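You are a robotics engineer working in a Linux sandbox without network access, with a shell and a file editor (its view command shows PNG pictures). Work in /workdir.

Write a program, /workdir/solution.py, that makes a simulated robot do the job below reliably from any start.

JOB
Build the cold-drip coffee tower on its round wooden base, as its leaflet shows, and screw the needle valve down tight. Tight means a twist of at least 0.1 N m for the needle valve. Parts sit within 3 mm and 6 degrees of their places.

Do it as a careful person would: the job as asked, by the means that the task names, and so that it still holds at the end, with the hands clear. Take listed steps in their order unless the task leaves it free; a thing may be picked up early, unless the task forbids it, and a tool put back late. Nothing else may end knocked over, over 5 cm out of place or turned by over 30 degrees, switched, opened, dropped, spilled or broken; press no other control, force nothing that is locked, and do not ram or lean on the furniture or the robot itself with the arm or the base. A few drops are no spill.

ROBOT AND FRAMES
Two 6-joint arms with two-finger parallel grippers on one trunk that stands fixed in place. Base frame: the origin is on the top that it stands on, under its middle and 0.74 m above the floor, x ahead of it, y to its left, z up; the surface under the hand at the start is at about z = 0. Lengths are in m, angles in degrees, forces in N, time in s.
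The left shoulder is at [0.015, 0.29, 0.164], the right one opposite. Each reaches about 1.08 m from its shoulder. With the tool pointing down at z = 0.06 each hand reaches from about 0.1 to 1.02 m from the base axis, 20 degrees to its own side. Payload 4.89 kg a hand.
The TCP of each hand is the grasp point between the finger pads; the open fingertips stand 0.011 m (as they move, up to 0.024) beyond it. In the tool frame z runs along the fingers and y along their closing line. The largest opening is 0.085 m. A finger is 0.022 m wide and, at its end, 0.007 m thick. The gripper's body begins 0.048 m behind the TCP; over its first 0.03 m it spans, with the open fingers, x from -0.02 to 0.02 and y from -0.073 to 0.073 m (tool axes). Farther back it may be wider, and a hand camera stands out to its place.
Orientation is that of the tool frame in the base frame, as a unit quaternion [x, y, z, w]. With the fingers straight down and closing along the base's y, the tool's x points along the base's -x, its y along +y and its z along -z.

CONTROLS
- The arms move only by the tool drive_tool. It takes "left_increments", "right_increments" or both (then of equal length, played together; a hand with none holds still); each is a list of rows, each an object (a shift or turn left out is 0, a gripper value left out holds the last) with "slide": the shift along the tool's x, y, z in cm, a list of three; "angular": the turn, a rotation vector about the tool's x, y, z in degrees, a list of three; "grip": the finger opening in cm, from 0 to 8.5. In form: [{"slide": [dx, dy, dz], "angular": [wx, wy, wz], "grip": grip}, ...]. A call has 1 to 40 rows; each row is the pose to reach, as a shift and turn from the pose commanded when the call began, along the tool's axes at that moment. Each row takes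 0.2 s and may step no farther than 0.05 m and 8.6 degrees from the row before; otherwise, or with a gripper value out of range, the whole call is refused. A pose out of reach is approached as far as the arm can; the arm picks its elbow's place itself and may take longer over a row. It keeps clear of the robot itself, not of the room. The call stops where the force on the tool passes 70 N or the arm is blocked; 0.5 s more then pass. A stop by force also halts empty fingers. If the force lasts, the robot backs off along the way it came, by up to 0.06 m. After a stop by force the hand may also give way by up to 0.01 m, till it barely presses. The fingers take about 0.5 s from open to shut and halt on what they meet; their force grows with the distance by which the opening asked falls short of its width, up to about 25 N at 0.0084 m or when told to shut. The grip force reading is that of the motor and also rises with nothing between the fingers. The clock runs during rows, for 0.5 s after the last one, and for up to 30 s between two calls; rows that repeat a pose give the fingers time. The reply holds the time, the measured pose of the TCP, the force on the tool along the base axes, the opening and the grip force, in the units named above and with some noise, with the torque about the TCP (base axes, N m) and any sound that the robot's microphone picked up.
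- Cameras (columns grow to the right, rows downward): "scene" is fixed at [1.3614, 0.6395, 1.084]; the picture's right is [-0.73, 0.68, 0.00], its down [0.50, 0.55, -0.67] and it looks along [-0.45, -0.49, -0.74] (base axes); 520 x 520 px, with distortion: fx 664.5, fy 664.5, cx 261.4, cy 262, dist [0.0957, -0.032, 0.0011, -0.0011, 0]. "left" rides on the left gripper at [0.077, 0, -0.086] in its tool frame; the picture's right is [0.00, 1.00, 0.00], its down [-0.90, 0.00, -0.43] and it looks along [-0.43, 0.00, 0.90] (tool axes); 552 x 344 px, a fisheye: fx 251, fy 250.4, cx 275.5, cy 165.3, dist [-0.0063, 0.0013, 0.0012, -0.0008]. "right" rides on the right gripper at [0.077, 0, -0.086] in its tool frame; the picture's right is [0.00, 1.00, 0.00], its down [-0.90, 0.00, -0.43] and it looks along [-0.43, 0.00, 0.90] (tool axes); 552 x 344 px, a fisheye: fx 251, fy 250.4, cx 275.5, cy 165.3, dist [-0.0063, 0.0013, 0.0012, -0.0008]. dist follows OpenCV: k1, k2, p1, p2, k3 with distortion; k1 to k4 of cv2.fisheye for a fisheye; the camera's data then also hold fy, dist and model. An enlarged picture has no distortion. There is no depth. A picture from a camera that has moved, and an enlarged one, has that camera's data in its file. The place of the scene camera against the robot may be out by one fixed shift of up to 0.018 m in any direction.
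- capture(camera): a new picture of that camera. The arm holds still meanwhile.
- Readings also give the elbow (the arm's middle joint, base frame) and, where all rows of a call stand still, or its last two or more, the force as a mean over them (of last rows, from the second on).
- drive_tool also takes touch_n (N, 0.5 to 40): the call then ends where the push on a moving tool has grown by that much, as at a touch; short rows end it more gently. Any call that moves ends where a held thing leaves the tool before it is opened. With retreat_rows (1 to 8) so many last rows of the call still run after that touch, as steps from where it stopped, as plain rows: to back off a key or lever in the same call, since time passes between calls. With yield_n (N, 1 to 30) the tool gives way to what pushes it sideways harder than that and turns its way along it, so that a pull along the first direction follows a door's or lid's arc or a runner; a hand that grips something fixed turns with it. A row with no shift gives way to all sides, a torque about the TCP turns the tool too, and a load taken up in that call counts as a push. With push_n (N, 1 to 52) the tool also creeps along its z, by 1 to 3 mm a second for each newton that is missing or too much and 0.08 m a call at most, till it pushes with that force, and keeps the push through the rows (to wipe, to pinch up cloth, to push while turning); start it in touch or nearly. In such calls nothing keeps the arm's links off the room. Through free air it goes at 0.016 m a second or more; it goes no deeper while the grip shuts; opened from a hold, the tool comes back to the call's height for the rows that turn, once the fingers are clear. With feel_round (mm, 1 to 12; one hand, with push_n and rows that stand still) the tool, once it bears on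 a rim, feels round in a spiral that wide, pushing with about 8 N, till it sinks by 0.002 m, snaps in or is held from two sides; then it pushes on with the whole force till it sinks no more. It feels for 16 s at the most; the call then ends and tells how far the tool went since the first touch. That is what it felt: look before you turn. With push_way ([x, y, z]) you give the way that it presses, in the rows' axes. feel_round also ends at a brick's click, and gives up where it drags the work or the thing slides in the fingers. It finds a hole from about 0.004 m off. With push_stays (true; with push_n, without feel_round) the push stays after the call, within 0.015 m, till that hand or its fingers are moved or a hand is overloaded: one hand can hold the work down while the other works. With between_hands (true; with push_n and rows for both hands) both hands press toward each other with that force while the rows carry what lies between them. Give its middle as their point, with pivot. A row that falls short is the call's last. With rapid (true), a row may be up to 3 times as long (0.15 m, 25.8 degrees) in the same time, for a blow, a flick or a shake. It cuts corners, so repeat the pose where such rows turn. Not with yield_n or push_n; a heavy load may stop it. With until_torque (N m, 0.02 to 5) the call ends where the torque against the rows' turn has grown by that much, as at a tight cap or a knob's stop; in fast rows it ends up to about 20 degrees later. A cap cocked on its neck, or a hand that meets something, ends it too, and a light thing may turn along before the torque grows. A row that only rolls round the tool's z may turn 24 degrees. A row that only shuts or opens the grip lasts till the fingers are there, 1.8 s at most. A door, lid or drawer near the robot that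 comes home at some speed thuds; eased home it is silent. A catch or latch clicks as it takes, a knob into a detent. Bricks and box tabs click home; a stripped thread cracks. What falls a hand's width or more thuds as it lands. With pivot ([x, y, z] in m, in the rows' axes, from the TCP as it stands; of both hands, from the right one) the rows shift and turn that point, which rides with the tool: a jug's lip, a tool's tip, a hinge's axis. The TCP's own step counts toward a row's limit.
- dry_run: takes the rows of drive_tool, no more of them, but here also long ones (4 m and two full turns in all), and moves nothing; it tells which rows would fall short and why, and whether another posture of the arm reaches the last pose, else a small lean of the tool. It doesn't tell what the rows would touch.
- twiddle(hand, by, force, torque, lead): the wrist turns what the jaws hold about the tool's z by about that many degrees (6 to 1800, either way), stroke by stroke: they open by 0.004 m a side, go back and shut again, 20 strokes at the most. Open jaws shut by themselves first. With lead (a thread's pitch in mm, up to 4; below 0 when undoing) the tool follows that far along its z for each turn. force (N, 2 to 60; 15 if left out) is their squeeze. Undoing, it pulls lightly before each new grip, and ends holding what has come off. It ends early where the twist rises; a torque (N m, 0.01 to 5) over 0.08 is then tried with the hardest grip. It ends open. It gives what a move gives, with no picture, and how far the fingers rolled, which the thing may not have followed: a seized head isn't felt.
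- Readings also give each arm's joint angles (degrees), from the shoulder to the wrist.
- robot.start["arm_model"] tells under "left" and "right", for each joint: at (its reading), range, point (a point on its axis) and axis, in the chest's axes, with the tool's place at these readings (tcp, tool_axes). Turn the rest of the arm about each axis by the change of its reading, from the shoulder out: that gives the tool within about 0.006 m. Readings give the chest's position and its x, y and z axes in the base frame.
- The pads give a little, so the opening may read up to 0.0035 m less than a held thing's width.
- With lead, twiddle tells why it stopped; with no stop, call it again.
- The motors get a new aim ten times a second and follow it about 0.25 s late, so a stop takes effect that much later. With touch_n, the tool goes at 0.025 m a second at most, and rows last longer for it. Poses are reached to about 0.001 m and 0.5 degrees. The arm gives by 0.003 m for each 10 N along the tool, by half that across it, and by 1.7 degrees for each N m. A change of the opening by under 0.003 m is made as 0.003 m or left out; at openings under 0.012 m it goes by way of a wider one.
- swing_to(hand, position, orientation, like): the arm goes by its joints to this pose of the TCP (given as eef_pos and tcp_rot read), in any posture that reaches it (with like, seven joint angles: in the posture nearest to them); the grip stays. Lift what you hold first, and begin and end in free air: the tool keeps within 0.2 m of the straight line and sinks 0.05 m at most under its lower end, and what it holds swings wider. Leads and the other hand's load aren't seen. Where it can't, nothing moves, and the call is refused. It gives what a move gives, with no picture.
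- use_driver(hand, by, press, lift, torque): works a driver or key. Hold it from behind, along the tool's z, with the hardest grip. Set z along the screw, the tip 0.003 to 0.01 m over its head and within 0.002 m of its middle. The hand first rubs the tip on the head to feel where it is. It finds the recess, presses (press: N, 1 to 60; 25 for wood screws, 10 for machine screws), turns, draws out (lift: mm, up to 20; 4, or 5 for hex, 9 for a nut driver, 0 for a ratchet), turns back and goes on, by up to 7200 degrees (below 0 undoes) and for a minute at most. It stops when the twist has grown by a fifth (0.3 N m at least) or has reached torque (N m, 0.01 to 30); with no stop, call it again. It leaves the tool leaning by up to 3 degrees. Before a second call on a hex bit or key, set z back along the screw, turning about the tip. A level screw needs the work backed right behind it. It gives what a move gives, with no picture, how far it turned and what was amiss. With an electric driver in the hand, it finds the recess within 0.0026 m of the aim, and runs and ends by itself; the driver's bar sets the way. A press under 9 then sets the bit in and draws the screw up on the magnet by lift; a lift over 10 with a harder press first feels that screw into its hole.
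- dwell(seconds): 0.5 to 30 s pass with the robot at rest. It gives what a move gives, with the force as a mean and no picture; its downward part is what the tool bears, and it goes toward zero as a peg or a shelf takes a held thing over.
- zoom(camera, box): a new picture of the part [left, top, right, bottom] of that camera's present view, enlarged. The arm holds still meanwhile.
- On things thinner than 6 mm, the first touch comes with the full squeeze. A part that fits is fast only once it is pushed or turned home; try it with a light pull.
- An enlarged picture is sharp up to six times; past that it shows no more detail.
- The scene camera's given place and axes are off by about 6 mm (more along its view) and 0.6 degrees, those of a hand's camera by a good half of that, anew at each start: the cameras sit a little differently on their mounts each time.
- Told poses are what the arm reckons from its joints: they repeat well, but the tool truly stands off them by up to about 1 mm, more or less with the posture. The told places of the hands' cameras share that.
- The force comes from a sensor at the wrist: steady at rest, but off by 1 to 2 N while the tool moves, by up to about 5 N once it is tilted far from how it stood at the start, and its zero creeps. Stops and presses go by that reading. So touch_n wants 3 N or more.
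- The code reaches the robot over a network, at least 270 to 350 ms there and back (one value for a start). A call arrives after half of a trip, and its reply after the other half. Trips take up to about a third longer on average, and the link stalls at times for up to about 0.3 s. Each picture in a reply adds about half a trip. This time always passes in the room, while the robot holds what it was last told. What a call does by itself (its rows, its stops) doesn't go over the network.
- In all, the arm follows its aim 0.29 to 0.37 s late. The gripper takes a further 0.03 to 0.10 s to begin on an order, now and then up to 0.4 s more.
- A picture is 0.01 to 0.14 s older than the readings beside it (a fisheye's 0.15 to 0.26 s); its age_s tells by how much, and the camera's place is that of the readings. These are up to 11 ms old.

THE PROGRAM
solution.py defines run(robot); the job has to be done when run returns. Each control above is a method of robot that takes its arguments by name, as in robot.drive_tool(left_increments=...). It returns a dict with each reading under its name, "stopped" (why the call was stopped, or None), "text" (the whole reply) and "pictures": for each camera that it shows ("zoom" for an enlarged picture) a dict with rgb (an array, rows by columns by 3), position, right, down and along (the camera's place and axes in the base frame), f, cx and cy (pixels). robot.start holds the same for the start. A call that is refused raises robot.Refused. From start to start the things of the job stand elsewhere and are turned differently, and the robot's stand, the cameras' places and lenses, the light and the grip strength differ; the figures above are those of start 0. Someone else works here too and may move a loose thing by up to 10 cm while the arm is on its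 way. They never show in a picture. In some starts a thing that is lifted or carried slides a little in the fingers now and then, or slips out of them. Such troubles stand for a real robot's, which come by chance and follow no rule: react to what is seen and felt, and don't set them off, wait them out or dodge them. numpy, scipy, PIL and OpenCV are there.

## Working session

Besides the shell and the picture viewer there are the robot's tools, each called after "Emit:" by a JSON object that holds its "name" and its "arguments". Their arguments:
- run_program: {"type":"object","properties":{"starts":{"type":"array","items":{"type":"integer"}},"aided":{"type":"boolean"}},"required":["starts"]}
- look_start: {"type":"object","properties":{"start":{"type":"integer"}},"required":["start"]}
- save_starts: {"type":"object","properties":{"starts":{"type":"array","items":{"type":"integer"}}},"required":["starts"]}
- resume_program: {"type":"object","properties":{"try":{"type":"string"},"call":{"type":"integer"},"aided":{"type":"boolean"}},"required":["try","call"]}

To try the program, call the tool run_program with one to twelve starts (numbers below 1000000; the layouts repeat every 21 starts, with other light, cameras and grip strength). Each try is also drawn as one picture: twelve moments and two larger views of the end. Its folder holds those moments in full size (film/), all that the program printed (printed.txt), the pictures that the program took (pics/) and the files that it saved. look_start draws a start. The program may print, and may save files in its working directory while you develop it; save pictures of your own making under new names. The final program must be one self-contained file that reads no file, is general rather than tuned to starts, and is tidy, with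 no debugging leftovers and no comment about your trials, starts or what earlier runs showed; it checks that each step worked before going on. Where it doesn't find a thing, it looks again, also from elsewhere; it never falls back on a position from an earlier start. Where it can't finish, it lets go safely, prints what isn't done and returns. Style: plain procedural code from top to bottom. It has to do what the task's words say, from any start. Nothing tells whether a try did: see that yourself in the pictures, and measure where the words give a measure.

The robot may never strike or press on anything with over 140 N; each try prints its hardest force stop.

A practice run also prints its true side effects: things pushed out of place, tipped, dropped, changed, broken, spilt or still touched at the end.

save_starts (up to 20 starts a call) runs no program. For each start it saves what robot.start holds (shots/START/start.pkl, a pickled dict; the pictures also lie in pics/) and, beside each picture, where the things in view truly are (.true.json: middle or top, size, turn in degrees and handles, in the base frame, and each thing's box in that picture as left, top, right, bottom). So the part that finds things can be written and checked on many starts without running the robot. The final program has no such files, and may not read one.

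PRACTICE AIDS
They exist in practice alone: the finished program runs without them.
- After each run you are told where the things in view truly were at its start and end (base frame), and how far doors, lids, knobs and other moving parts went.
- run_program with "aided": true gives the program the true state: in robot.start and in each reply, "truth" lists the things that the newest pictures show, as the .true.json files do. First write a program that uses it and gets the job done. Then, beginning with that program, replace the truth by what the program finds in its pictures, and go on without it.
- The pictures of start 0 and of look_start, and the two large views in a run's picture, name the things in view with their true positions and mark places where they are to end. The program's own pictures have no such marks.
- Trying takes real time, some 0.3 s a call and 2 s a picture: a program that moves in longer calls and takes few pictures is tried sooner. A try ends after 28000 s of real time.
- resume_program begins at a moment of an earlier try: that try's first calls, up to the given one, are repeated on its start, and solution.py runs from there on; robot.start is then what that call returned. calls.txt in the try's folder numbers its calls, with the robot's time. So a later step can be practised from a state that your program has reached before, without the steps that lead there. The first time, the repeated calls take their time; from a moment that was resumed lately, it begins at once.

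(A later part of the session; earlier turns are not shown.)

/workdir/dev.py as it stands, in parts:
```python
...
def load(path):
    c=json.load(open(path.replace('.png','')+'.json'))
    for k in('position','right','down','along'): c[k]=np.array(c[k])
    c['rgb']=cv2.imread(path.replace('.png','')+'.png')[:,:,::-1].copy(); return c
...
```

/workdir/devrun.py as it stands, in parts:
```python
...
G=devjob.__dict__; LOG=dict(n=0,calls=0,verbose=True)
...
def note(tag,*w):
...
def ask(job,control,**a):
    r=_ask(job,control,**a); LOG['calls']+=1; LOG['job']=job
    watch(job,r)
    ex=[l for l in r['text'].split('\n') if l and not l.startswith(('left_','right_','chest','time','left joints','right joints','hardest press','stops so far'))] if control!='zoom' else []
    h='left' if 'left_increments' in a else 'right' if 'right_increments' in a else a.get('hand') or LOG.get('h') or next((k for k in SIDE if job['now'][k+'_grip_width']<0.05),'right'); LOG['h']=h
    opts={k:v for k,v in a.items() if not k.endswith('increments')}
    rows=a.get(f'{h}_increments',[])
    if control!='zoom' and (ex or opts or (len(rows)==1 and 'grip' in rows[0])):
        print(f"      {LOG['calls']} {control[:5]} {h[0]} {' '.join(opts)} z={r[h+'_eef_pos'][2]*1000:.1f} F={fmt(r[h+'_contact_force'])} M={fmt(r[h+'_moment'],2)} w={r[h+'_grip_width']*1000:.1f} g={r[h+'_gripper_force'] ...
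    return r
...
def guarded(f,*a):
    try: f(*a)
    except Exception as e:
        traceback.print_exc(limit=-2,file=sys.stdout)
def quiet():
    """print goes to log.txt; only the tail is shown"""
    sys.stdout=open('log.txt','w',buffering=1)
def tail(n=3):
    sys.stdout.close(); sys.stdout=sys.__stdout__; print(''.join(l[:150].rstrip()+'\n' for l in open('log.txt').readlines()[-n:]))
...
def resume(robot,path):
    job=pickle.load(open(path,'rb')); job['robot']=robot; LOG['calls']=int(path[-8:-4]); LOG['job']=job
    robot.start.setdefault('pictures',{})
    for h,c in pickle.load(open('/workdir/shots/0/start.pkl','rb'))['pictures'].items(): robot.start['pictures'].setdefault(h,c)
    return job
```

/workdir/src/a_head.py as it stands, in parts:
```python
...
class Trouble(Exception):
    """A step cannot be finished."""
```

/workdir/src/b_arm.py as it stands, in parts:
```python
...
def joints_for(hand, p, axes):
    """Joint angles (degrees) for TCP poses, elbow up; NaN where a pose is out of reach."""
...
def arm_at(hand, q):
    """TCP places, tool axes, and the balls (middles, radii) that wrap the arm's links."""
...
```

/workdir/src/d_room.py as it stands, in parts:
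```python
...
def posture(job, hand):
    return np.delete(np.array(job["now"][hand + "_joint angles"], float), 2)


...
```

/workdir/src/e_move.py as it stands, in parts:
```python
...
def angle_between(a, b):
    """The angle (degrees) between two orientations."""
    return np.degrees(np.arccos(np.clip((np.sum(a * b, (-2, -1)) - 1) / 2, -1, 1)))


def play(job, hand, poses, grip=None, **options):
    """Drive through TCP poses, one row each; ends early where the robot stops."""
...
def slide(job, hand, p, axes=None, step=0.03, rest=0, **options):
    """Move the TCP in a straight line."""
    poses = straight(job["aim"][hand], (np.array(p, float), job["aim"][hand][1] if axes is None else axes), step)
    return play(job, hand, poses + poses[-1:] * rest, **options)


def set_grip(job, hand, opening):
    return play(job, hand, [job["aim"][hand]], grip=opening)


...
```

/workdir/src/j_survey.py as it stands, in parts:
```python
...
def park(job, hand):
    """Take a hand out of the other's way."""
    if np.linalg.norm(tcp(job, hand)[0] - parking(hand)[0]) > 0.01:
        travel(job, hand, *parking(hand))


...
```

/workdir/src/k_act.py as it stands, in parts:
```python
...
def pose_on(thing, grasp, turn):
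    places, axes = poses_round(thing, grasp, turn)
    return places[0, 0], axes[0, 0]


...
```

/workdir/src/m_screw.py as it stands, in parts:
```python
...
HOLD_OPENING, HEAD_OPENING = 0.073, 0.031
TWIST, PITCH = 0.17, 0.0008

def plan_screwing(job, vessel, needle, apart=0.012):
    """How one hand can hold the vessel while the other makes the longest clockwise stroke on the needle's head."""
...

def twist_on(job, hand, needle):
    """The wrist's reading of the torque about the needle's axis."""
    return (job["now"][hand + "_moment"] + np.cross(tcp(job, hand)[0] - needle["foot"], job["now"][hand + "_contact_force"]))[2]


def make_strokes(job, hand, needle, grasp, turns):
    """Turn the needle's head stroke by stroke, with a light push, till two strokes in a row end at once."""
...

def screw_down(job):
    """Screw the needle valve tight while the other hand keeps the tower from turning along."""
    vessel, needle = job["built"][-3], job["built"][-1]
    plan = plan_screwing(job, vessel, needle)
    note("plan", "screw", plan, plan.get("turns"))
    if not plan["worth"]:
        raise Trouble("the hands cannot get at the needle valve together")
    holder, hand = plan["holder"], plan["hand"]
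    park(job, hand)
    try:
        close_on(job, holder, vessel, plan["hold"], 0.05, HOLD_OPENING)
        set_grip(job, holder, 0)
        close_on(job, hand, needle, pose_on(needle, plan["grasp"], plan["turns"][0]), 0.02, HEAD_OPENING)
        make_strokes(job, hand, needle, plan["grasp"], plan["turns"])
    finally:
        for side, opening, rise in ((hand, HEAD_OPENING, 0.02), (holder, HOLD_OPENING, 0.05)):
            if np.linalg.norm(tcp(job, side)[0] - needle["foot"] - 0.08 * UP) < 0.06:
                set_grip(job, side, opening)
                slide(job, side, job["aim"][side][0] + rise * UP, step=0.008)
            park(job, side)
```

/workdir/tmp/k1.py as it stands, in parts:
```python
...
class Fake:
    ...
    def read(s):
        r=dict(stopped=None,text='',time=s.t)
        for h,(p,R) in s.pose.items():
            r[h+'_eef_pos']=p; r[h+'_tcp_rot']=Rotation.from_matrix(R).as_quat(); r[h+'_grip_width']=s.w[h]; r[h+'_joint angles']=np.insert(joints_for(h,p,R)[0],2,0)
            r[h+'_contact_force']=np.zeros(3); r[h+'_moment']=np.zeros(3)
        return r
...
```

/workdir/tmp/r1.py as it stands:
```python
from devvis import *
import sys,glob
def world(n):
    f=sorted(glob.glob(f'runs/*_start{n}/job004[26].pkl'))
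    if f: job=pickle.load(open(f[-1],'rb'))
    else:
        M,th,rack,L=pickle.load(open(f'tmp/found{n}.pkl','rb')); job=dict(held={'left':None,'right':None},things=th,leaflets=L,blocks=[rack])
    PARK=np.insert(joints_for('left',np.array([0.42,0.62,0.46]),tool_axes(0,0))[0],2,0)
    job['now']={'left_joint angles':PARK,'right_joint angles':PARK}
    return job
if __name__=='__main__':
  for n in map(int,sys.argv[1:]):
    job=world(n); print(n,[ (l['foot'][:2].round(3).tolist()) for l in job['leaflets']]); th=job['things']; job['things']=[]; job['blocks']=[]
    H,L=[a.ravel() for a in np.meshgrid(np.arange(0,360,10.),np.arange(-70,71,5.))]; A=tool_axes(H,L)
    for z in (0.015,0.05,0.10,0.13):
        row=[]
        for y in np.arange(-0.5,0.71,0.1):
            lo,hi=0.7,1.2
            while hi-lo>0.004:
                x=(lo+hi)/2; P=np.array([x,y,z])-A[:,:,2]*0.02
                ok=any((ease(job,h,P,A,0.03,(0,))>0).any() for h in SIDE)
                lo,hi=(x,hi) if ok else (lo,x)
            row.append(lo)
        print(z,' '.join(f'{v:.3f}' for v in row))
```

```bash
cd /workdir; wc -l runs/030_start0/log.txt; head -60 runs/030_start0/log.txt | cut -c1-260; echo ...; tail -40 runs/030_start0/log.txt | cut -c1-260
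```

```text
297 runs/030_start0/log.txt
      559 drive r  z=347.5 F=[-0.6 -0.9 -0.1] M=[0.03 -0.04 0.01] w=28.4 g=0 
  001 done needle agree 0.56 view 1.00 d=[-0.7 -0.2 0.1] rot=[-0.4 0.2 -0.0] at [797.0 -28.8 238.5]
plan screw worth=6.73 holder=left hand=right [130.0 125.0 120.0 115.0 110.0 105.0 100.0 95.0 90.0 85.0 80.0 75.0 70.0 65.0 60.0 55.0 50.0 45.0]
   @call 561 t 1254.4
  002 top vessel agree 0.44 view 0.36 d=[0.5 1.3 -0.0] rot=[0.0 0.0 0.0] at [797.5 -26.6 225.6]
      565 drive l touch_n z=306.9 F=[-1.1 -3.0 -1.0] M=[0.00 -0.06 0.28] w=73.1 g=0 
      566 drive l  z=307.3 F=[-1.1 -2.3 -2.6] M=[-0.20 -0.15 0.22] w=58.9 g=25 
  003 top needle agree 0.72 view 0.54 d=[-0.4 0.3 0.7] rot=[0.0 0.0 0.0] at [797.4 -28.3 239.1]
      569 drive r touch_n z=344.6 F=[-1.5 -0.7 0.4] M=[0.03 -0.23 -0.14] w=31.6 g=0 
      570 drive r  z=344.7 F=[-0.7 -0.6 1.1] M=[0.02 -0.25 -0.16] w=22.0 g=25 
      571 drive r until_torque z=344.4 F=[-0.7 1.2 1.8] M=[-0.01 -0.09 0.01] w=22.0 g=25 
  stroke 84.92 0.1639 0 None
      572 drive r  z=343.4 F=[-1.2 -0.7 -0.4] M=[0.00 -0.09 -0.01] w=30.7 g=0 
      574 drive r  z=344.1 F=[-1.0 -0.7 0.6] M=[0.05 -0.25 -0.15] w=21.5 g=24 
      575 drive r until_torque z=344.0 F=[-2.2 -0.4 1.6] M=[0.01 -0.06 0.03] w=21.5 g=25 
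  stroke 84.85 0.1896 84.92 None
      576 drive r  z=343.1 F=[-0.8 -0.5 -1.3] M=[0.02 -0.13 -0.02] w=30.7 g=0 
      578 drive r  z=344.0 F=[-1.7 -0.8 1.0] M=[-0.04 -0.25 -0.19] w=21.5 g=25 
      579 drive r until_torque z=343.8 F=[-0.2 1.6 1.1] M=[0.14 -0.16 0.04] w=21.5 g=25 
  stroke 84.89 0.232 169.8 None
      580 drive r  z=342.7 F=[-1.0 -0.3 -0.5] M=[-0.03 -0.06 -0.04] w=30.7 g=0 
      582 drive r  z=343.6 F=[-0.3 -0.4 0.7] M=[0.04 -0.21 -0.13] w=22.0 g=25 
      583 drive r until_torque z=343.6 F=[-1.9 1.1 1.6] M=[-0.01 -0.17 -0.04] w=22.0 g=25 
  stroke 84.99 0.07573 254.7 None
      584 drive r  z=342.8 F=[-0.4 -0.5 -1.2] M=[0.01 -0.07 0.00] w=30.7 g=0 
      586 drive r  z=343.8 F=[0.3 -0.1 0.8] M=[0.03 -0.21 -0.11] w=22.0 g=24 
      587 drive r until_torque z=343.5 F=[-2.4 1.5 1.3] M=[0.04 -0.17 0.04] w=22.0 g=25 
  stroke 84.85 0.1215 339.7 None
      588 drive r  z=342.4 F=[-0.6 -0.8 -0.6] M=[0.02 -0.04 0.01] w=30.7 g=0 
      590 drive r  z=343.4 F=[-1.2 -0.9 0.7] M=[0.06 -0.19 -0.12] w=21.5 g=25 
      591 drive r until_torque z=343.2 F=[-2.8 1.3 0.8] M=[0.00 -0.12 0.03] w=21.5 g=25 
  stroke 85.14 0.1412 424.5 None
      592 drive r  z=341.9 F=[-1.0 -0.5 -1.5] M=[0.00 -0.18 -0.02] w=30.7 g=0 
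      594 drive r  z=343.7 F=[-0.4 -0.5 0.6] M=[0.03 -0.24 -0.17] w=21.5 g=24 
      595 drive r until_torque z=343.4 F=[-1.7 0.6 1.5] M=[0.00 -0.08 0.02] w=21.5 g=25 
  stroke 85.05 0.1827 509.6 None
      596 drive r  z=342.5 F=[-0.8 -0.8 -0.8] M=[0.03 -0.08 0.01] w=30.7 g=0 
      598 drive r  z=343.2 F=[0.1 -0.4 0.4] M=[0.08 -0.23 -0.16] w=22.0 g=25 
      599 drive r until_torque z=343.3 F=[-0.8 1.6 1.8] M=[0.04 -0.08 0.04] w=22.0 g=25 
  stroke 85.06 0.1794 594.7 None
      600 drive r  z=342.0 F=[-0.4 -0.6 -1.2] M=[0.01 -0.08 0.01] w=30.7 g=0 
      602 drive r  z=343.1 F=[-1.1 -1.2 1.2] M=[0.05 -0.13 -0.10] w=22.0 g=25 
      603 drive r until_torque z=343.1 F=[-2.0 1.7 1.0] M=[0.00 -0.16 0.02] w=22.0 g=25 
  stroke 84.8 0.1095 679.8 None
      604 drive r  z=341.9 F=[-0.8 -0.4 -1.2] M=[-0.01 -0.12 -0.02] w=30.7 g=0 
      606 drive r  z=342.8 F=[-0.5 -0.3 0.4] M=[0.06 -0.21 -0.16] w=22.0 g=25 
      607 drive r until_torque z=342.6 F=[-1.5 1.0 1.5] M=[0.03 -0.10 0.05] w=22.0 g=25 
  stroke 85.22 0.1997 764.6 None
      608 drive r  z=341.5 F=[-1.3 -0.4 -1.0] M=[-0.05 -0.16 -0.06] w=30.7 g=0 
      610 drive r  z=342.6 F=[-1.1 -0.1 0.8] M=[0.03 -0.22 -0.13] w=21.5 g=25 
      611 drive r until_torque z=342.4 F=[-2.7 1.7 1.5] M=[-0.01 -0.05 0.03] w=21.5 g=25 
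  stroke 84.99 0.1423 849.8 None
      612 drive r  z=341.7 F=[-1.1 -0.7 -1.3] M=[0.02 -0.14 0.00] w=30.7 g=0 
      614 drive r  z=342.5 F=[-0.6 -0.6 0.6] M=[0.04 -0.28 -0.19] w=21.5 g=25 
      615 drive r until_torque z=342.3 F=[-2.8 1.8 1.3] M=[0.04 -0.04 0.04] w=21.5 g=25 
  stroke 84.85 0.2073 934.8 None
      616 drive r  z=342.2 F=[-0.2 -0.6 -1.3] M=[0.03 -0.07 0.00] w=30.7 g=0 
      618 drive r  z=342.9 F=[-0.2 -0.3 0.6] M=[0.07 -0.28 -0.20] w=22.0 g=25 
      619 drive r until_torque z=342.6 F=[-1.3 0.0 0.6] M=[0.06 -0.03 -0.16] w=21.5 g=24 stopped in row 17 (right hand): the torque grew by the amount asked; the commanded pose is now the measured one
  stroke 76.76 0.03608 1020 stopped in row 17 (right hand): the torque grew by the amount asked; the commanded pose is now the measured one
...
  TRUTH @815 finial now at [796 32 254]
  TRUTH @815 ring now at [797 -23 240]
      815 drive r until_torque z=347.1 F=[-1.7 -2.2 1.3] M=[0.10 -0.15 -0.13] w=0.0 g=20 stopped in row 8 (right hand): the held thing left the tool; the commanded pose is now the measured one
  stroke 30.98 -0.02366 1245 stopped in row 8 (right hand): the held thing left the tool; the commanded pose is now the measured one
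      816 drive r  z=346.7 F=[-1.0 -0.8 0.0] M=[0.04 -0.09 -0.08] w=30.7 g=0 
      818 drive r  z=341.6 F=[0.2 0.6 0.7] M=[0.09 -0.22 -0.12] w=20.9 g=25 
  TRUTH @819 finial now at [750 -49 254]
  TRUTH @819 finial now at [846 -46 254]
      819 drive r until_torque z=345.8 F=[-1.5 -1.8 0.8] M=[0.04 -0.13 -0.13] w=0.0 g=20 stopped in row 7 (right hand): the held thing left the tool; the commanded pose is now the measured one
  stroke 27.87 -0.02928 1276 stopped in row 7 (right hand): the held thing left the tool; the commanded pose is now the measured one
      820 drive r  z=345.8 F=[-1.2 -0.7 0.2] M=[0.01 -0.11 -0.12] w=30.7 g=0 
      822 drive r  z=345.0 F=[1.4 -4.4 6.8] M=[0.06 -0.31 -0.24] w=0.0 g=16 
      823 drive r  z=345.4 F=[-1.5 -0.3 0.1] M=[0.01 -0.19 -0.14] w=30.7 g=0 
      826 drive l  z=306.3 F=[-1.8 -2.1 -0.3] M=[0.06 -0.04 0.23] w=73.1 g=0 
Traceback (most recent call last):
  File "/workdir/src/m_screw.py", line 85, in screw_down
    make_strokes(job, hand, needle, plan["grasp"], plan["turns"])
    ~~~~~~~~~~~~^^^^^^^^^^^^^^^^^^^^^^^^^^^^^^^^^^^^^^^^^^^^^^^^^
  File "/workdir/src/m_screw.py", line 61, in make_strokes
    raise Trouble("the fingers have missed the needle's head")
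devjob.Trouble: the fingers have missed the needle's head

During handling of the above exception, another exception occurred:

Traceback (most recent call last):
Refused: row 1 steps farther than a row can; nothing moved

During handling of the above exception, another exception occurred:

Traceback (most recent call last):
  File "/workdir/devrun.py", line 41, in ask
    r=_ask(job,control,**a); LOG['calls']+=1; LOG['job']=job
  File "/workdir/src/e_move.py", line 9, in ask
    raise Trouble(f"the robot has refused a call: {refusal}")
devjob.Trouble: the robot has refused a call: row 1 steps farther than a row can; nothing moved
```

```bash
cd /workdir; grep -v "^      " runs/030_start0/log.txt | grep -v TRUTH | sed -n 15,75p | cut -c1-150; sed -n 59,100p runs/030_start0/log.txt | cut -c1-200; grep -n "TRUTH" runs/030_start0/log.txt | head
```

```text
  stroke 85.22 0.1997 764.6 None
  stroke 84.99 0.1423 849.8 None
  stroke 84.85 0.2073 934.8 None
  stroke 76.76 0.03608 1020 stopped in row 17 (right hand): the torque grew by the amount asked; the commanded pose is now the measured one
  stroke 31.63 -0.06878 1096 stopped in row 8 (right hand): the torque grew by the amount asked; the commanded pose is now the measured one
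  stroke 1.388 -0.2136 1128 stopped in row 3 (right hand): the torque grew by the amount asked; the commanded pose is now the measured one
  stroke 1.097 -0.3483 1129 stopped in row 3 (right hand): the torque grew by the amount asked; the commanded pose is now the measured one
  stroke 1.098 -0.2604 1130 stopped in row 3 (right hand): the torque grew by the amount asked; the commanded pose is now the measured one
  stroke 0.4864 -0.2623 1132 stopped in row 3 (right hand): the torque grew by the amount asked; the commanded pose is now the measured one
  stroke 0.623 -0.2911 1132 stopped in row 3 (right hand): the torque grew by the amount asked; the commanded pose is now the measured one
  stroke 2.359 -0.3577 1133 stopped in row 4 (right hand): the torque grew by the amount asked; the commanded pose is now the measured one
  stroke 1.335 -0.2406 1135 stopped in row 3 (right hand): the torque grew by the amount asked; the commanded pose is now the measured one
  stroke 1.107 -0.2714 1136 stopped in row 3 (right hand): the torque grew by the amount asked; the commanded pose is now the measured one
  stroke 0.7985 -0.1826 1137 stopped in row 3 (right hand): the torque grew by the amount asked; the commanded pose is now the measured one
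  stroke 1.14 -0.3008 1138 stopped in row 3 (right hand): the torque grew by the amount asked; the commanded pose is now the measured one
  stroke 0.7991 -0.2432 1139 stopped in row 3 (right hand): the torque grew by the amount asked; the commanded pose is now the measured one
  stroke 0.5866 -0.1843 1140 stopped in row 3 (right hand): the torque grew by the amount asked; the commanded pose is now the measured one
  stroke 1.16 -0.3047 1141 stopped in row 3 (right hand): the torque grew by the amount asked; the commanded pose is now the measured one
  stroke 1.251 -0.2775 1142 stopped in row 3 (right hand): the torque grew by the amount asked; the commanded pose is now the measured one
  stroke 1.335 -0.2449 1143 stopped in row 3 (right hand): the torque grew by the amount asked; the commanded pose is now the measured one
  stroke 4.067 -0.3146 1145 stopped in row 4 (right hand): the torque grew by the amount asked; the commanded pose is now the measured one
  stroke 0.7545 -0.2422 1149 stopped in row 3 (right hand): the torque grew by the amount asked; the commanded pose is now the measured one
  stroke 1.065 -0.2683 1149 stopped in row 3 (right hand): the torque grew by the amount asked; the commanded pose is now the measured one
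  stroke 1.21 -0.2583 1150 stopped in row 3 (right hand): the torque grew by the amount asked; the commanded pose is now the measured one
  stroke 2.308 -0.2489 1152 stopped in row 4 (right hand): the torque grew by the amount asked; the commanded pose is now the measured one
  stroke 0.8173 -0.1869 1154 stopped in row 3 (right hand): the torque grew by the amount asked; the commanded pose is now the measured one
  stroke 1.066 -0.206 1155 stopped in row 3 (right hand): the torque grew by the amount asked; the commanded pose is now the measured one
  stroke 1.241 -0.1715 1156 stopped in row 3 (right hand): the torque grew by the amount asked; the commanded pose is now the measured one
  stroke 1.538 -0.08699 1157 stopped in row 3 (right hand): the torque grew by the amount asked; the commanded pose is now the measured one
  stroke 0.8953 -0.3055 1159 stopped in row 3 (right hand): the torque grew by the amount asked; the commanded pose is now the measured one
  stroke 1.54 -0.23 1160 stopped in row 4 (right hand): the torque grew by the amount asked; the commanded pose is now the measured one
  stroke 2.603 -0.2107 1161 stopped in row 4 (right hand): the torque grew by the amount asked; the commanded pose is now the measured one
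  stroke 3.341 -0.3009 1164 stopped in row 4 (right hand): the torque grew by the amount asked; the commanded pose is now the measured one
  stroke 2.025 -0.1672 1167 stopped in row 4 (right hand): the torque grew by the amount asked; the commanded pose is now the measured one
  stroke 1.124 -0.2008 1169 stopped in row 3 (right hand): the torque grew by the amount asked; the commanded pose is now the measured one
  stroke 1.898 -0.1414 1170 stopped in row 4 (right hand): the torque grew by the amount asked; the commanded pose is now the measured one
  stroke 1.95 -0.1869 1172 stopped in row 4 (right hand): the torque grew by the amount asked; the commanded pose is now the measured one
  stroke 2.68 -0.2417 1174 stopped in row 4 (right hand): the torque grew by the amount asked; the commanded pose is now the measured one
  stroke 1.942 -0.2405 1177 stopped in row 4 (right hand): the torque grew by the amount asked; the commanded pose is now the measured one
  stroke 2.671 -0.2625 1179 stopped in row 4 (right hand): the torque grew by the amount asked; the commanded pose is now the measured one
  stroke 4.868 -0.1813 1181 stopped in row 4 (right hand): the torque grew by the amount asked; the commanded pose is now the measured one
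  stroke 4.305 -0.1644 1186 stopped in row 4 (right hand): the torque grew by the amount asked; the commanded pose is now the measured one
  stroke 3.554 -0.217 1190 stopped in row 4 (right hand): the torque grew by the amount asked; the commanded pose is now the measured one
  stroke 2.647 -0.1874 1194 stopped in row 4 (right hand): the torque grew by the amount asked; the commanded pose is now the measured one
  stroke 6.454 -0.1273 1197 stopped in row 4 (right hand): the torque grew by the amount asked; the commanded pose is now the measured one
  stroke 3.945 -0.2081 1203 stopped in row 4 (right hand): the torque grew by the amount asked; the commanded pose is now the measured one
  stroke 3.026 -0.1987 1207 stopped in row 4 (right hand): the torque grew by the amount asked; the commanded pose is now the measured one
  stroke 8.295 -0.2122 1210 stopped in row 4 (right hand): the torque grew by the amount asked; the commanded pose is now the measured one
  stroke 4.221 -0.1352 1218 stopped in row 4 (right hand): the torque grew by the amount asked; the commanded pose is now the measured one
  stroke 8.877 -0.1792 1223 stopped in row 4 (right hand): the torque grew by the amount asked; the commanded pose is now the measured one
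  stroke 3.834 -0.1787 1231 stopped in row 4 (right hand): the torque grew by the amount asked; the commanded pose is now the measured one
  stroke 10.13 -0.2144 1235 stopped in row 4 (right hand): the torque grew by the amount asked; the commanded pose is now the measured one
  stroke 30.98 -0.02366 1245 stopped in row 8 (right hand): the held thing left the tool; the commanded pose is now the measured one
  stroke 27.87 -0.02928 1276 stopped in row 7 (right hand): the held thing left the tool; the commanded pose is now the measured one
Traceback (most recent call last):
  File "/workdir/src/m_screw.py", line 85, in screw_down
    make_strokes(job, hand, needle, plan["grasp"], plan["turns"])
    ~~~~~~~~~~~~^^^^^^^^^^^^^^^^^^^^^^^^^^^^^^^^^^^^^^^^^^^^^^^^^
  File "/workdir/src/m_screw.py", line 61, in make_strokes
    raise Trouble("the fingers have missed the needle's head")
devjob.Trouble: the fingers have missed the needle's head
      619 drive r until_torque z=342.6 F=[-1.3 0.0 0.6] M=[0.06 -0.03 -0.16] w=21.5 g=24 stopped in row 17 (right hand): the torque grew by the amount asked; the commanded pose is now the measured one
  stroke 76.76 0.03608 1020 stopped in row 17 (right hand): the torque grew by the amount asked; the commanded pose is now the measured one
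      620 drive r  z=342.6 F=[-0.7 -0.6 -0.7] M=[0.01 -0.07 -0.04] w=31.6 g=0 
      622 drive r  z=342.4 F=[0.1 -0.5 1.5] M=[0.01 -0.24 -0.23] w=21.5 g=25 
      623 drive r until_torque z=342.3 F=[-1.9 -0.5 1.1] M=[0.04 -0.17 -0.28] w=21.5 g=25 stopped in row 8 (right hand): the torque grew by the amount asked; the commanded pose is now the measured one
  stroke 31.63 -0.06878 1096 stopped in row 8 (right hand): the torque grew by the amount asked; the commanded pose is now the measured one
      624 drive r  z=342.3 F=[-1.6 -0.9 -0.3] M=[0.07 -0.16 -0.15] w=30.7 g=0 
      626 drive r  z=341.6 F=[-1.8 -1.0 0.9] M=[0.01 -0.27 -0.17] w=21.5 g=25 
      627 drive r until_torque z=342.0 F=[-2.0 -0.9 0.6] M=[0.01 -0.18 -0.38] w=21.5 g=25 stopped in row 3 (right hand): the torque grew by the amount asked; the commanded pose is now the measured one
  stroke 1.388 -0.2136 1128 stopped in row 3 (right hand): the torque grew by the amount asked; the commanded pose is now the measured one
      628 drive r  z=341.5 F=[-1.1 -0.6 0.2] M=[0.02 -0.16 -0.11] w=30.7 g=0 
      630 drive r  z=341.2 F=[-2.1 -0.8 0.3] M=[0.00 -0.27 -0.06] w=21.5 g=24 
      631 drive r until_torque z=341.5 F=[-1.8 -0.6 0.1] M=[0.02 -0.15 -0.41] w=21.5 g=25 stopped in row 3 (right hand): the torque grew by the amount asked; the commanded pose is now the measured one
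  stroke 1.097 -0.3483 1129 stopped in row 3 (right hand): the torque grew by the amount asked; the commanded pose is now the measured one
      632 drive r  z=341.1 F=[-1.5 -0.8 0.6] M=[0.00 -0.22 -0.16] w=30.7 g=0 
      634 drive r  z=341.3 F=[-1.8 -0.8 0.2] M=[0.01 -0.29 -0.11] w=21.5 g=24 
      635 drive r until_torque z=341.2 F=[-1.8 -0.7 0.6] M=[-0.12 -0.24 -0.37] w=21.5 g=25 stopped in row 3 (right hand): the torque grew by the amount asked; the commanded pose is now the measured on
  stroke 1.098 -0.2604 1130 stopped in row 3 (right hand): the torque grew by the amount asked; the commanded pose is now the measured one
      636 drive r  z=341.1 F=[-1.4 -0.7 0.3] M=[0.03 -0.19 -0.14] w=30.7 g=0 
      638 drive r  z=341.6 F=[-1.2 -0.9 1.3] M=[0.10 -0.08 -0.10] w=21.5 g=25 
      639 drive r until_torque z=341.5 F=[-1.4 -0.6 0.1] M=[-0.02 -0.23 -0.36] w=21.5 g=24 stopped in row 3 (right hand): the torque grew by the amount asked; the commanded pose is now the measured on
  stroke 0.4864 -0.2623 1132 stopped in row 3 (right hand): the torque grew by the amount asked; the commanded pose is now the measured one
      640 drive r  z=341.1 F=[-1.7 -0.7 0.1] M=[0.03 -0.22 -0.16] w=30.7 g=0 
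      642 drive r  z=341.4 F=[-2.4 -1.1 1.1] M=[0.16 -0.18 -0.05] w=21.5 g=25 
      643 drive r until_torque z=341.3 F=[-2.3 -1.7 0.4] M=[-0.02 -0.15 -0.34] w=21.5 g=25 stopped in row 3 (right hand): the torque grew by the amount asked; the commanded pose is now the measured on
  stroke 0.623 -0.2911 1132 stopped in row 3 (right hand): the torque grew by the amount asked; the commanded pose is now the measured one
      644 drive r  z=341.3 F=[-1.5 -0.5 0.5] M=[-0.02 -0.21 -0.16] w=30.7 g=0 
      646 drive r  z=342.0 F=[-2.2 -0.8 0.3] M=[0.07 -0.26 -0.05] w=21.5 g=25 
      647 drive r until_torque z=342.0 F=[-2.6 -1.4 0.1] M=[0.03 -0.13 -0.40] w=21.5 g=25 stopped in row 4 (right hand): the torque grew by the amount asked; the commanded pose is now the measured one
  stroke 2.359 -0.3577 1133 stopped in row 4 (right hand): the torque grew by the amount asked; the commanded pose is now the measured one
      648 drive r  z=342.0 F=[-1.3 -0.6 0.2] M=[0.03 -0.18 -0.15] w=30.7 g=0 
      650 drive r  z=341.5 F=[-1.6 -0.9 1.1] M=[0.12 -0.15 -0.09] w=21.5 g=25 
      651 drive r until_torque z=341.6 F=[-1.7 -0.3 -0.1] M=[-0.02 -0.18 -0.33] w=21.5 g=26 stopped in row 3 (right hand): the torque grew by the amount asked; the commanded pose is now the measured o
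  stroke 1.335 -0.2406 1135 stopped in row 3 (right hand): the torque grew by the amount asked; the commanded pose is now the measured one
      652 drive r  z=341.6 F=[-1.5 -0.7 0.3] M=[0.04 -0.20 -0.15] w=30.7 g=0 
      654 drive r  z=341.8 F=[-1.4 -0.6 0.4] M=[0.01 -0.19 -0.14] w=21.5 g=25 
      655 drive r until_torque z=341.7 F=[-2.4 -0.9 0.1] M=[0.05 -0.26 -0.40] w=21.5 g=25 stopped in row 3 (right hand): the torque grew by the amount asked; the commanded pose is now the measured one
  stroke 1.107 -0.2714 1136 stopped in row 3 (right hand): the torque grew by the amount asked; the commanded pose is now the measured one
      656 drive r  z=341.7 F=[-1.5 -0.8 0.1] M=[0.04 -0.20 -0.15] w=30.7 g=0 
      658 drive r  z=341.9 F=[-2.0 -0.3 0.3] M=[0.00 -0.25 -0.18] w=21.5 g=25 
      659 drive r until_torque z=341.9 F=[-2.2 -0.2 0.0] M=[-0.07 -0.20 -0.36] w=21.5 g=25 stopped in row 3 (right hand): the torque grew by the amount asked; the commanded pose is now the measured on
  stroke 0.7985 -0.1826 1137 stopped in row 3 (right hand): the torque grew by the amount asked; the commanded pose is now the measured one
241:  TRUTH @800 post now at [750 -54 183]
242:  TRUTH @800 finial now at [749 -54 254]
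257:  TRUTH @815 post now at [795 31 183]
258:  TRUTH @815 finial now at [796 32 254]
259:  TRUTH @815 ring now at [797 -23 240]
264:  TRUTH @819 finial now at [750 -49 254]
265:  TRUTH @819 finial now at [846 -46 254]
```

View /workdir/runs/030_start0/film.png

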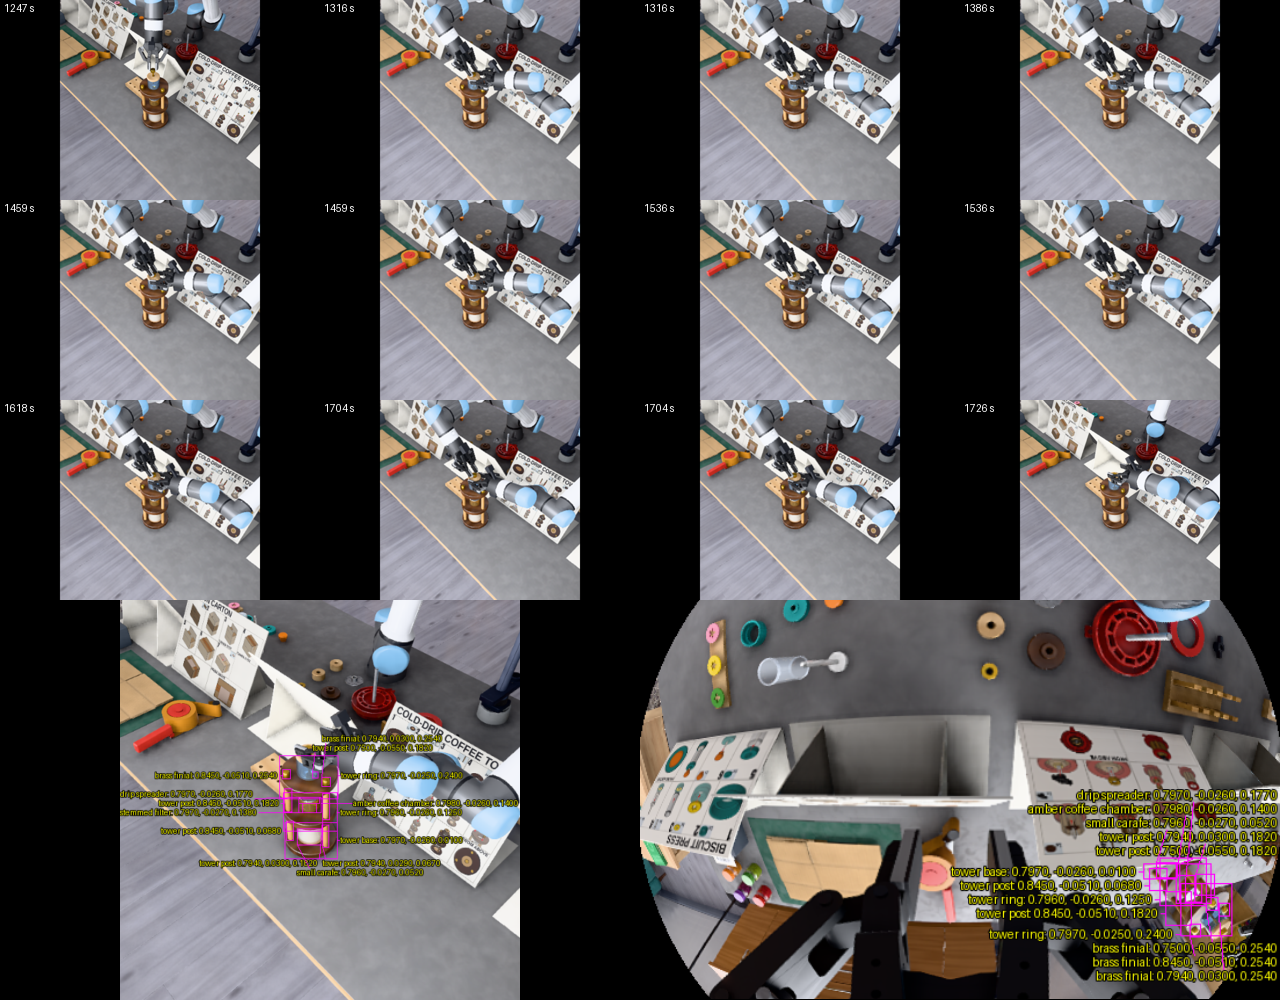

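```bash
cd /workdir; grep -ci "crack\|sound\|click" runs/030_start0/log.txt; sed -n 612,630p runs/030_start0/calls.txt | cut -c1-160; cat > solution.py <<'EOF'
import sys; sys.path.insert(0,'/workdir')
from devrun import *
def mean_twist(job,hand,nd,n=3):
    v=[];w=[]
    for _ in range(n):
        G['ask'].__globals__['_ask'](job,'dwell',seconds=0.5); v.append(twist_on(job,hand,nd)); w.append(job['now']['left_moment'][2])
    return np.mean(v),np.mean(w)
def go(robot):
    job=resume(robot,'/workdir/runs/030_start0/job0561.pkl')
    vessel,nd=job['built'][-3],job['built'][-1]
    plan=plan_screwing(job,vessel,nd); nd['foot'][:2]+=[-0.0003,0.0002]
    job['now'].update({k:v for k,v in robot.start.items() if k.startswith(('left_','right_'))}); job['aim']={h:tcp(job,h) for h in SIDE}
    h='right'; P=lambda t,d=0:(lambda p,a:(p-(0.0024+d)*UP,a))(*pose_on(nd,plan['grasp'],t))
    r=G['ask'](job,'zoom',camera='right',box=[200,120,350,270]); print([ (t['name']) for t in r['truth']]); print([t for t in r['truth'] if 'needle' in t['name']])
    play(job,h,[P(130)],grip=0)
    play(job,h,[P(t,0.001) for t in np.arange(130,69,-5)])
    set_grip(job,h,0.031); play(job,h,[P(t) for t in np.arange(70,111,5)]); print('idle',mean_twist(job,h,nd))
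    play(job,h,[P(110)],grip=0); print('closed',mean_twist(job,h,nd))
    for t in np.arange(108,40,-2.):
        play(job,h,[P(t+1,0.001),P(t,0.001)]); a=angle_between(P(110)[1],tcp(job,h)[1]); m=mean_twist(job,h,nd,2)
        print(f"t {t} ang {a:.1f} tw {m[0]:.3f} left {m[1]:.3f} z {tcp(job,h)[0][2]*1000:.1f} F {job['now']['right_contact_force']}")
    set_grip(job,h,0.031); print('opened',mean_twist(job,h,nd))
    r=G['ask'](job,'zoom',camera='right',box=[200,120,350,270]); print([ (t['name']) for t in r['truth']]); print([t for t in r['truth'] if 'needle' in t['name']])
    r=G['ask'](job,'capture',camera='left'); print([ (t['name']) for t in r['truth']]); print([t for t in r['truth'] if 'needle' in t['name']])
def run(robot):
    quiet(); guarded(go,robot); tail(1)
EOF
```

```text
0
612 1405.3 s drive_tool
613 1409.7 s drive_tool
614 1411.0 s drive_tool
615 1415.6 s drive_tool
616 1417.8 s drive_tool
617 1422.1 s drive_tool
618 1423.5 s drive_tool
619 1428.0 s drive_tool
620 1429.4 s drive_tool
621 1433.5 s drive_tool
622 1434.8 s drive_tool
623 1438.8 s drive_tool
624 1440.1 s drive_tool
625 1442.5 s drive_tool
626 1443.8 s drive_tool
627 1445.2 s drive_tool
628 1446.5 s drive_tool
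629 1447.7 s drive_tool
630 1449.0 s drive_tool
```

Emit:
{"name": "resume_program", "arguments": {"try": "030_start0", "call": 617, "aided": true}}

```text
start 0: the program ran to its end; ended at 1587 s after 120 calls; force stops 0; side effects: dt water is still touched; dt lid is still touched; picture: runs/031_start0/film.png
truly, at the start (base frame, m): tower base middle [0.797, -0.027, 0.01], turned 4.0 degrees; tower post middle [0.733, -0.193, 0.07], turned 90.0 degrees; tower post middle [0.687, -0.319, 0.07], turned 90.0 degrees; tower post middle [0.687, -0.277, 0.07], turned 90.0 degrees; tower post middle [0.687, -0.235, 0.07], turned 90.0 degrees; tower post middle [0.687, -0.193, 0.07], turned 90.0 degrees; tower post middle [0.687, -0.151, 0.07], turned 90.0 degrees; brass finial middle [0.795, -0.237, 0.013], turned 68.0 degrees; brass finial middle [0.805, -0.188, 0.013], turned -91.0 degrees; brass finial middle [0.663, 0.032, 0.013], turned -67.0 degrees; tower ring middle [0.946, 0.274, 0.01], turned 180.0 degrees; tower ring middle [0.752, 0.317, 0.01], turned -111.0 degrees; small carafe middle [0.774, 0.125, 0.036], turned 106.0 degrees; drip funnel middle [0.951, -0.019, 0.009], turned -165.0 degrees; amber coffee chamber middle [0.912, 0.107, 0.033], turned -37.0 degrees; stemmed filter middle [0.926, -0.118, 0.027], turned 155.0 degrees
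truly, at the end (base frame, m): tower base middle [0.797, -0.027, 0.01], turned 4.0 degrees; tower post middle [0.751, -0.058, 0.182], turned 95.0 degrees; tower post middle [0.846, -0.051, 0.067], turned 143.0 degrees; tower post middle [0.792, 0.028, 0.068], turned 124.0 degrees; tower post middle [0.751, -0.058, 0.068], turned 94.0 degrees; tower post middle [0.846, -0.051, 0.182], turned -155.0 degrees; tower post middle [0.793, 0.028, 0.182], turned 95.0 degrees; brass finial middle [0.752, -0.058, 0.254], turned 72.0 degrees; brass finial middle [0.846, -0.052, 0.254], turned 153.0 degrees; brass finial middle [0.793, 0.028, 0.254], turned -12.0 degrees; tower ring middle [0.796, -0.027, 0.125], turned 124.0 degrees; tower ring middle [0.797, -0.027, 0.24], turned 124.0 degrees; small carafe middle [0.796, -0.028, 0.052], turned 121.0 degrees; amber coffee chamber middle [0.798, -0.028, 0.14], turned -43.0 degrees; stemmed filter middle [0.797, -0.028, 0.138], turned -81.0 degrees; drip spreader middle [0.798, -0.027, 0.177], turned -38.0 degrees
KeyError: 'right_eef_pos'
```

```bash
cd /workdir; grep -v "^      " runs/031_start0/log.txt | cut -c1-400 | head -60
```

```text
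['tower base', 'tower post', 'tower post', 'tower post', 'tower post', 'tower post', 'tower post', 'brass finial', 'brass finial', 'brass finial', 'tower ring', 'tower ring', 'small carafe', 'amber coffee chamber', 'stemmed filter', 'drip spreader']
[]
idle (np.float64(-0.18211111728309484), np.float64(0.22999999999999998))
closed (np.float64(-0.1511654595217177), np.float64(0.21666666666666667))
t 108.0 ang 2.0 tw -0.139 left 0.210 z 341.8 F [-1.7, -0.4, 2.1]
t 106.0 ang 3.9 tw -0.116 left 0.190 z 341.8 F [-1.0, -0.2, 2.6]
t 104.0 ang 5.9 tw -0.165 left 0.235 z 342.1 F [-0.4, 0.5, 3.2]
t 102.0 ang 7.8 tw -0.106 left 0.160 z 342.1 F [-2.5, -0.4, 3.1]
t 100.0 ang 9.7 tw -0.143 left 0.210 z 341.8 F [-0.3, 0.5, 2.9]
t 98.0 ang 11.7 tw -0.162 left 0.150 z 341.8 F [-2.2, 0.9, 3.1]
t 96.0 ang 13.7 tw -0.058 left 0.180 z 341.9 F [-2.7, -0.1, 3.0]
t 94.0 ang 15.7 tw -0.094 left 0.105 z 341.9 F [-2.0, 0.9, 3.2]
t 92.0 ang 17.5 tw -0.102 left 0.145 z 341.9 F [-1.8, 0.0, 3.8]
t 90.0 ang 19.7 tw -0.038 left 0.130 z 341.9 F [-1.4, 0.4, 3.8]
t 88.0 ang 21.8 tw -0.052 left 0.180 z 341.7 F [-0.6, 0.7, 3.2]
t 86.0 ang 23.8 tw -0.071 left 0.215 z 341.7 F [-1.4, 0.4, 3.5]
t 84.0 ang 25.6 tw -0.052 left 0.150 z 341.5 F [-0.2, 0.6, 3.6]
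t 82.0 ang 27.7 tw -0.011 left 0.215 z 341.5 F [-1.9, -0.2, 3.0]
t 80.0 ang 29.8 tw -0.032 left 0.215 z 341.5 F [-2.0, 0.0, 2.7]
t 78.0 ang 31.7 tw -0.027 left 0.265 z 341.5 F [-2.8, -1.3, 2.8]
t 76.0 ang 33.8 tw 0.003 left 0.210 z 341.6 F [-1.0, -0.6, 3.0]
t 74.0 ang 35.5 tw -0.047 left 0.195 z 341.6 F [-2.2, 0.7, 2.7]
t 72.0 ang 37.8 tw 0.015 left 0.215 z 341.4 F [-2.4, -0.3, 2.2]
t 70.0 ang 39.5 tw -0.017 left 0.245 z 341.3 F [-2.6, -0.9, 2.7]
t 68.0 ang 41.7 tw -0.007 left 0.105 z 341.5 F [-2.2, -1.2, 3.1]
t 66.0 ang 43.8 tw 0.041 left 0.070 z 341.5 F [-1.4, -0.1, 2.6]
t 64.0 ang 45.7 tw 0.062 left 0.040 z 341.4 F [-2.7, -1.2, 2.2]
t 62.0 ang 47.7 tw 0.024 left 0.015 z 341.5 F [-1.5, -0.4, 2.7]
t 60.0 ang 49.4 tw 0.036 left 0.080 z 341.5 F [-0.2, 0.3, 3.5]
t 58.0 ang 51.5 tw 0.059 left 0.005 z 341.4 F [-0.9, 0.7, 3.1]
t 56.0 ang 53.4 tw 0.036 left 0.095 z 341.3 F [-1.5, 0.0, 3.3]
t 54.0 ang 55.5 tw 0.074 left 0.105 z 341.3 F [0.0, 0.2, 2.7]
t 52.0 ang 57.4 tw 0.026 left 0.095 z 341.3 F [-0.1, 0.9, 2.6]
t 50.0 ang 59.7 tw 0.026 left 0.065 z 341.3 F [0.4, 1.5, 2.8]
t 48.0 ang 61.6 tw 0.069 left 0.090 z 341.2 F [0.3, 0.8, 2.8]
t 46.0 ang 63.9 tw 0.060 left 0.075 z 341.1 F [0.3, 0.6, 1.8]
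t 44.0 ang 65.5 tw 0.046 left 0.070 z 341.1 F [-0.1, 0.8, -1.1]
t 42.0 ang 67.5 tw 0.040 left 0.125 z 341.5 F [0.5, -0.1, 1.6]
opened (np.float64(-0.03269676819122784), np.float64(0.25333333333333335))
['tower base', 'tower post', 'tower post', 'tower post', 'tower post', 'tower post', 'tower post', 'brass finial', 'brass finial', 'brass finial', 'tower ring', 'tower ring', 'small carafe', 'amber coffee chamber', 'stemmed filter', 'drip spreader']
[]
Traceback (most recent call last):
  File "solution.py", line 24, in go
    r=G['ask'](job,'capture',camera='left'); print([ (t['name']) for t in r['truth']]); print([t for t in r['truth'] if 'needle' in t['name']])
  File "/workdir/devrun.py", line 48, in ask
    print(f"      {LOG['calls']} {control[:5]} {h[0]} {' '.join(opts)} z={r[h+'_eef_pos'][2]*1000:.1f} F={fmt(r[h+'_contact_force'])} M={fmt(r[h+'_moment'],2)} w={r[h+'_grip_width']*1000:.1f} g={r[h+'_gripper_force']:.0f}",' | '.join(ex).replace('; the commanded pose now lies on the row\'s line, as far along as the tool got','').replace('the force on the tool changed by as much as was asked','touc
KeyError: 'right_eef_pos'
```

```bash
cd /workdir; tail -8 runs/030_start0/calls.txt; ls runs/030_start0 | head -20; for r in 021_start4 021_start5 020_start5 012_start5; do grep -o "g=2[0-9]\|g=1[5-9]\|g=3[0-9]" runs/$r/log.txt 2>/dev/null| sort | uniq -c | tr '\n' ' '; echo; done
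cat > tmp/x5.py <<'EOF'
from k1 import *
job=pickle.load(open('runs/030_start0/job0561.pkl','rb')); rb=Fake(); job['robot']=rb; rb.job=job
vessel,nd=job['built'][-3],job['built'][-1]
plan=plan_screwing(job,vessel,nd)
p,R=plan['hold']; print(joints_for('left',p,R),joints_for('left',p+0.05*UP,R))
rb.pose['left']=(p+0.05*UP,R); rb.w['left']=0.073; job['now'].update(rb.read()); job['aim']=dict(rb.pose)
park(job,'left'); print(rb.n)
EOF
./py tmp/x5.py
```

```text
820 1709.0 s drive_tool
821 1711.1 s drive_tool
822 1712.8 s drive_tool
823 1715.0 s drive_tool
824 1716.6 s drive_tool
825 1721.7 s drive_tool
826 1723.0 s drive_tool
827 1725.3 s drive_tool
calls.txt
film
film.png
fit001.pkl
fit002.pkl
fit003.pkl
job0561.pkl
log.txt
ov001.jpg
ov002.jpg
ov003.jpg
pics
printed.txt
solution.py
      8 g=27      48 g=28 
     10 g=29      53 g=30 
      2 g=29       8 g=30 

[[  7.807   41.3992  79.6285 183.8564  34.5256 157.0769]] [[  7.807   38.1512  77.14   178.1198  34.5256 157.0769]]
1
```

```bash
cd /workdir; python - <<'EOF'
s=open('src/m_screw.py').read()
a=s.index('def twist_on'); b=s.index('def screw_down')
s=s[:a]+'''def stroke(job, hand, poses, **options):
    """Pinch the needle's head, turn it through these poses with a light push, open and turn back.
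    Tells how far it turned (degrees) and whether the twist stopped it."""
    play(job, hand, poses[:1], grip=0)
    if abs(job["now"][hand + "_grip_width"] - GRIPS["needle"][0] * MM) > 0.004:
        raise Trouble("the fingers have missed the needle's head")
    stopped = play(job, hand, [(p - 0.001 * UP, axes) for p, axes in poses], **options)["stopped"] or ""
    offs = angle_between(np.array([axes for _, axes in poses]), tcp(job, hand)[1])
    set_grip(job, hand, HEAD_OPENING)
    play(job, hand, poses[offs.argmin()::-1])
    note("stroke", offs[0], stopped)
    return offs[0], "torque" in stopped


def turn_till_tight(job, hand, needle, grasp, turns):
    """Make strokes, shorter and slower ones near the thread's end, till the twist stops a fresh one at once."""
    turned_by = 0.0
    while turned_by < 6 * 360:
        sunk = {**needle, "foot": needle["foot"] - PITCH * min(turned_by / 360, THREAD) * UP}
        these = turns if turned_by + turns[0] - turns[-1] < 330 * THREAD else np.arange(turns[0], max(turns[-1], turns[0] - 30) - 1, -2.5)
        angle, stalled = stroke(job, hand, [pose_on(sunk, grasp, turn) for turn in these], until_torque=TWIST)
        turned_by += angle
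        if stalled and angle < 12:
            # A stop swings the hand back a little, so the last stroke runs on till the pads slip.
            stroke(job, hand, [pose_on(sunk, grasp, turn) for turn in turns[0] - np.arange(0, 12.1, 1.5)])
            return
    raise Trouble("the needle valve does not get tight")


'''+s[b:]
s=s.replace("make_strokes(","turn_till_tight(").replace("TWIST, PITCH = 0.17, 0.0008","TWIST, PITCH, THREAD = 0.15, 0.0008, 3")
open('src/m_screw.py','w').write(s)
s=open('devrun.py').read()
s=s.replace("if control!='zoom' and (ex or","if control not in('zoom','capture') and (ex or")
open('devrun.py','w').write(s)
EOF
cat > solution.py <<'EOF'
import sys; sys.path.insert(0,'/workdir')
from devrun import *
def go(robot):
    job=resume(robot,'/workdir/runs/030_start0/job0561.pkl')
    vessel,nd=job['built'][-3],job['built'][-1]
    plan=plan_screwing(job,vessel,nd); nd['foot'][:2]+=[-0.0003,0.0002]
    job['now'].update({k:v for k,v in robot.start.items() if k.startswith(('left_','right_'))}); job['aim']={h:tcp(job,h) for h in SIDE}
    print(job['now']['left_joint angles'],joints_for('left',*tcp(job,'left')),arm_at('left',posture(job,'left'))[:2],tcp(job,'left'))
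    h='right'; sunk={**nd,'foot':nd['foot']-0.0024*UP}
    P=lambda T:[pose_on(sunk,plan['grasp'],t) for t in T]
    for k in range(8):
        a,st=stroke(job,h,P(np.arange(130,99,-2.5)),until_torque=0.15)
        if st and a<12: break
    stroke(job,h,P(130-np.arange(0,12.1,1.5)))
    for tq in (0.15,0.19,0.23,0.27,0.32):
        print('torque',tq); stroke(job,h,P(130-np.arange(0,12.1,1.0)),until_torque=tq)
    stroke(job,h,P(130-np.arange(0,12.1,1.5)))
    for side,opening,rise in (('right', HEAD_OPENING, 0.02), ('left', HOLD_OPENING, 0.05)):
        set_grip(job, side, opening)
        slide(job, side, job["aim"][side][0] + rise * UP, step=0.008)
        print(job['now'][side+'_joint angles'])
        park(job, side)
def run(robot):
    quiet(); guarded(go,robot); tail(1)
EOF
```

```text
(no output)
```

Emit:
{"name": "resume_program", "arguments": {"try": "030_start0", "call": 617, "aided": true}}

```text
start 0: the program ran to its end; ended at 1533 s after 50 calls; force stops 0; side effects: none; picture: runs/032_start0/film.png
truly, at the start (base frame, m): tower base middle [0.797, -0.027, 0.01], turned 4.0 degrees; tower post middle [0.733, -0.193, 0.07], turned 90.0 degrees; tower post middle [0.687, -0.319, 0.07], turned 90.0 degrees; tower post middle [0.687, -0.277, 0.07], turned 90.0 degrees; tower post middle [0.687, -0.235, 0.07], turned 90.0 degrees; tower post middle [0.687, -0.193, 0.07], turned 90.0 degrees; tower post middle [0.687, -0.151, 0.07], turned 90.0 degrees; brass finial middle [0.795, -0.237, 0.013], turned 68.0 degrees; brass finial middle [0.805, -0.188, 0.013], turned -91.0 degrees; brass finial middle [0.663, 0.032, 0.013], turned -67.0 degrees; tower ring middle [0.946, 0.274, 0.01], turned 180.0 degrees; tower ring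 middle [0.752, 0.317, 0.01], turned -111.0 degrees; small carafe middle [0.774, 0.125, 0.036], turned 106.0 degrees; drip funnel middle [0.951, -0.019, 0.009], turned -165.0 degrees; amber coffee chamber middle [0.912, 0.107, 0.033], turned -37.0 degrees; stemmed filter middle [0.926, -0.118, 0.027], turned 155.0 degrees
truly, at the end (base frame, m): tower base middle [0.797, -0.027, 0.01], turned 4.0 degrees; tower post middle [0.751, -0.057, 0.182], turned 94.0 degrees; tower post middle [0.846, -0.051, 0.067], turned 142.0 degrees; tower post middle [0.793, 0.028, 0.068], turned 124.0 degrees; tower post middle [0.846, -0.051, 0.182], turned -156.0 degrees; tower post middle [0.793, 0.028, 0.182], turned 94.0 degrees; brass finial middle [0.751, -0.057, 0.254], turned 71.0 degrees; brass finial middle [0.846, -0.052, 0.254], turned 152.0 degrees; brass finial middle [0.793, 0.028, 0.254], turned -13.0 degrees; tower ring middle [0.796, -0.027, 0.125], turned 123.0 degrees; tower ring middle [0.797, -0.027, 0.24], turned 123.0 degrees; small carafe middle [0.796, -0.028, 0.052], turned 121.0 degrees; amber coffee chamber middle [0.797, -0.027, 0.14], turned -44.0 degrees; stemmed filter middle [0.797, -0.028, 0.138], turned -82.0 degrees; drip spreader middle [0.797, -0.027, 0.177], turned -39.0 degrees; blue water chamber middle [0.797, -0.028, 0.264], turned -29.0 degrees
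[7.4, 38.5, 0.0, 76.5, 176.7, 32.6, 155.6]
```

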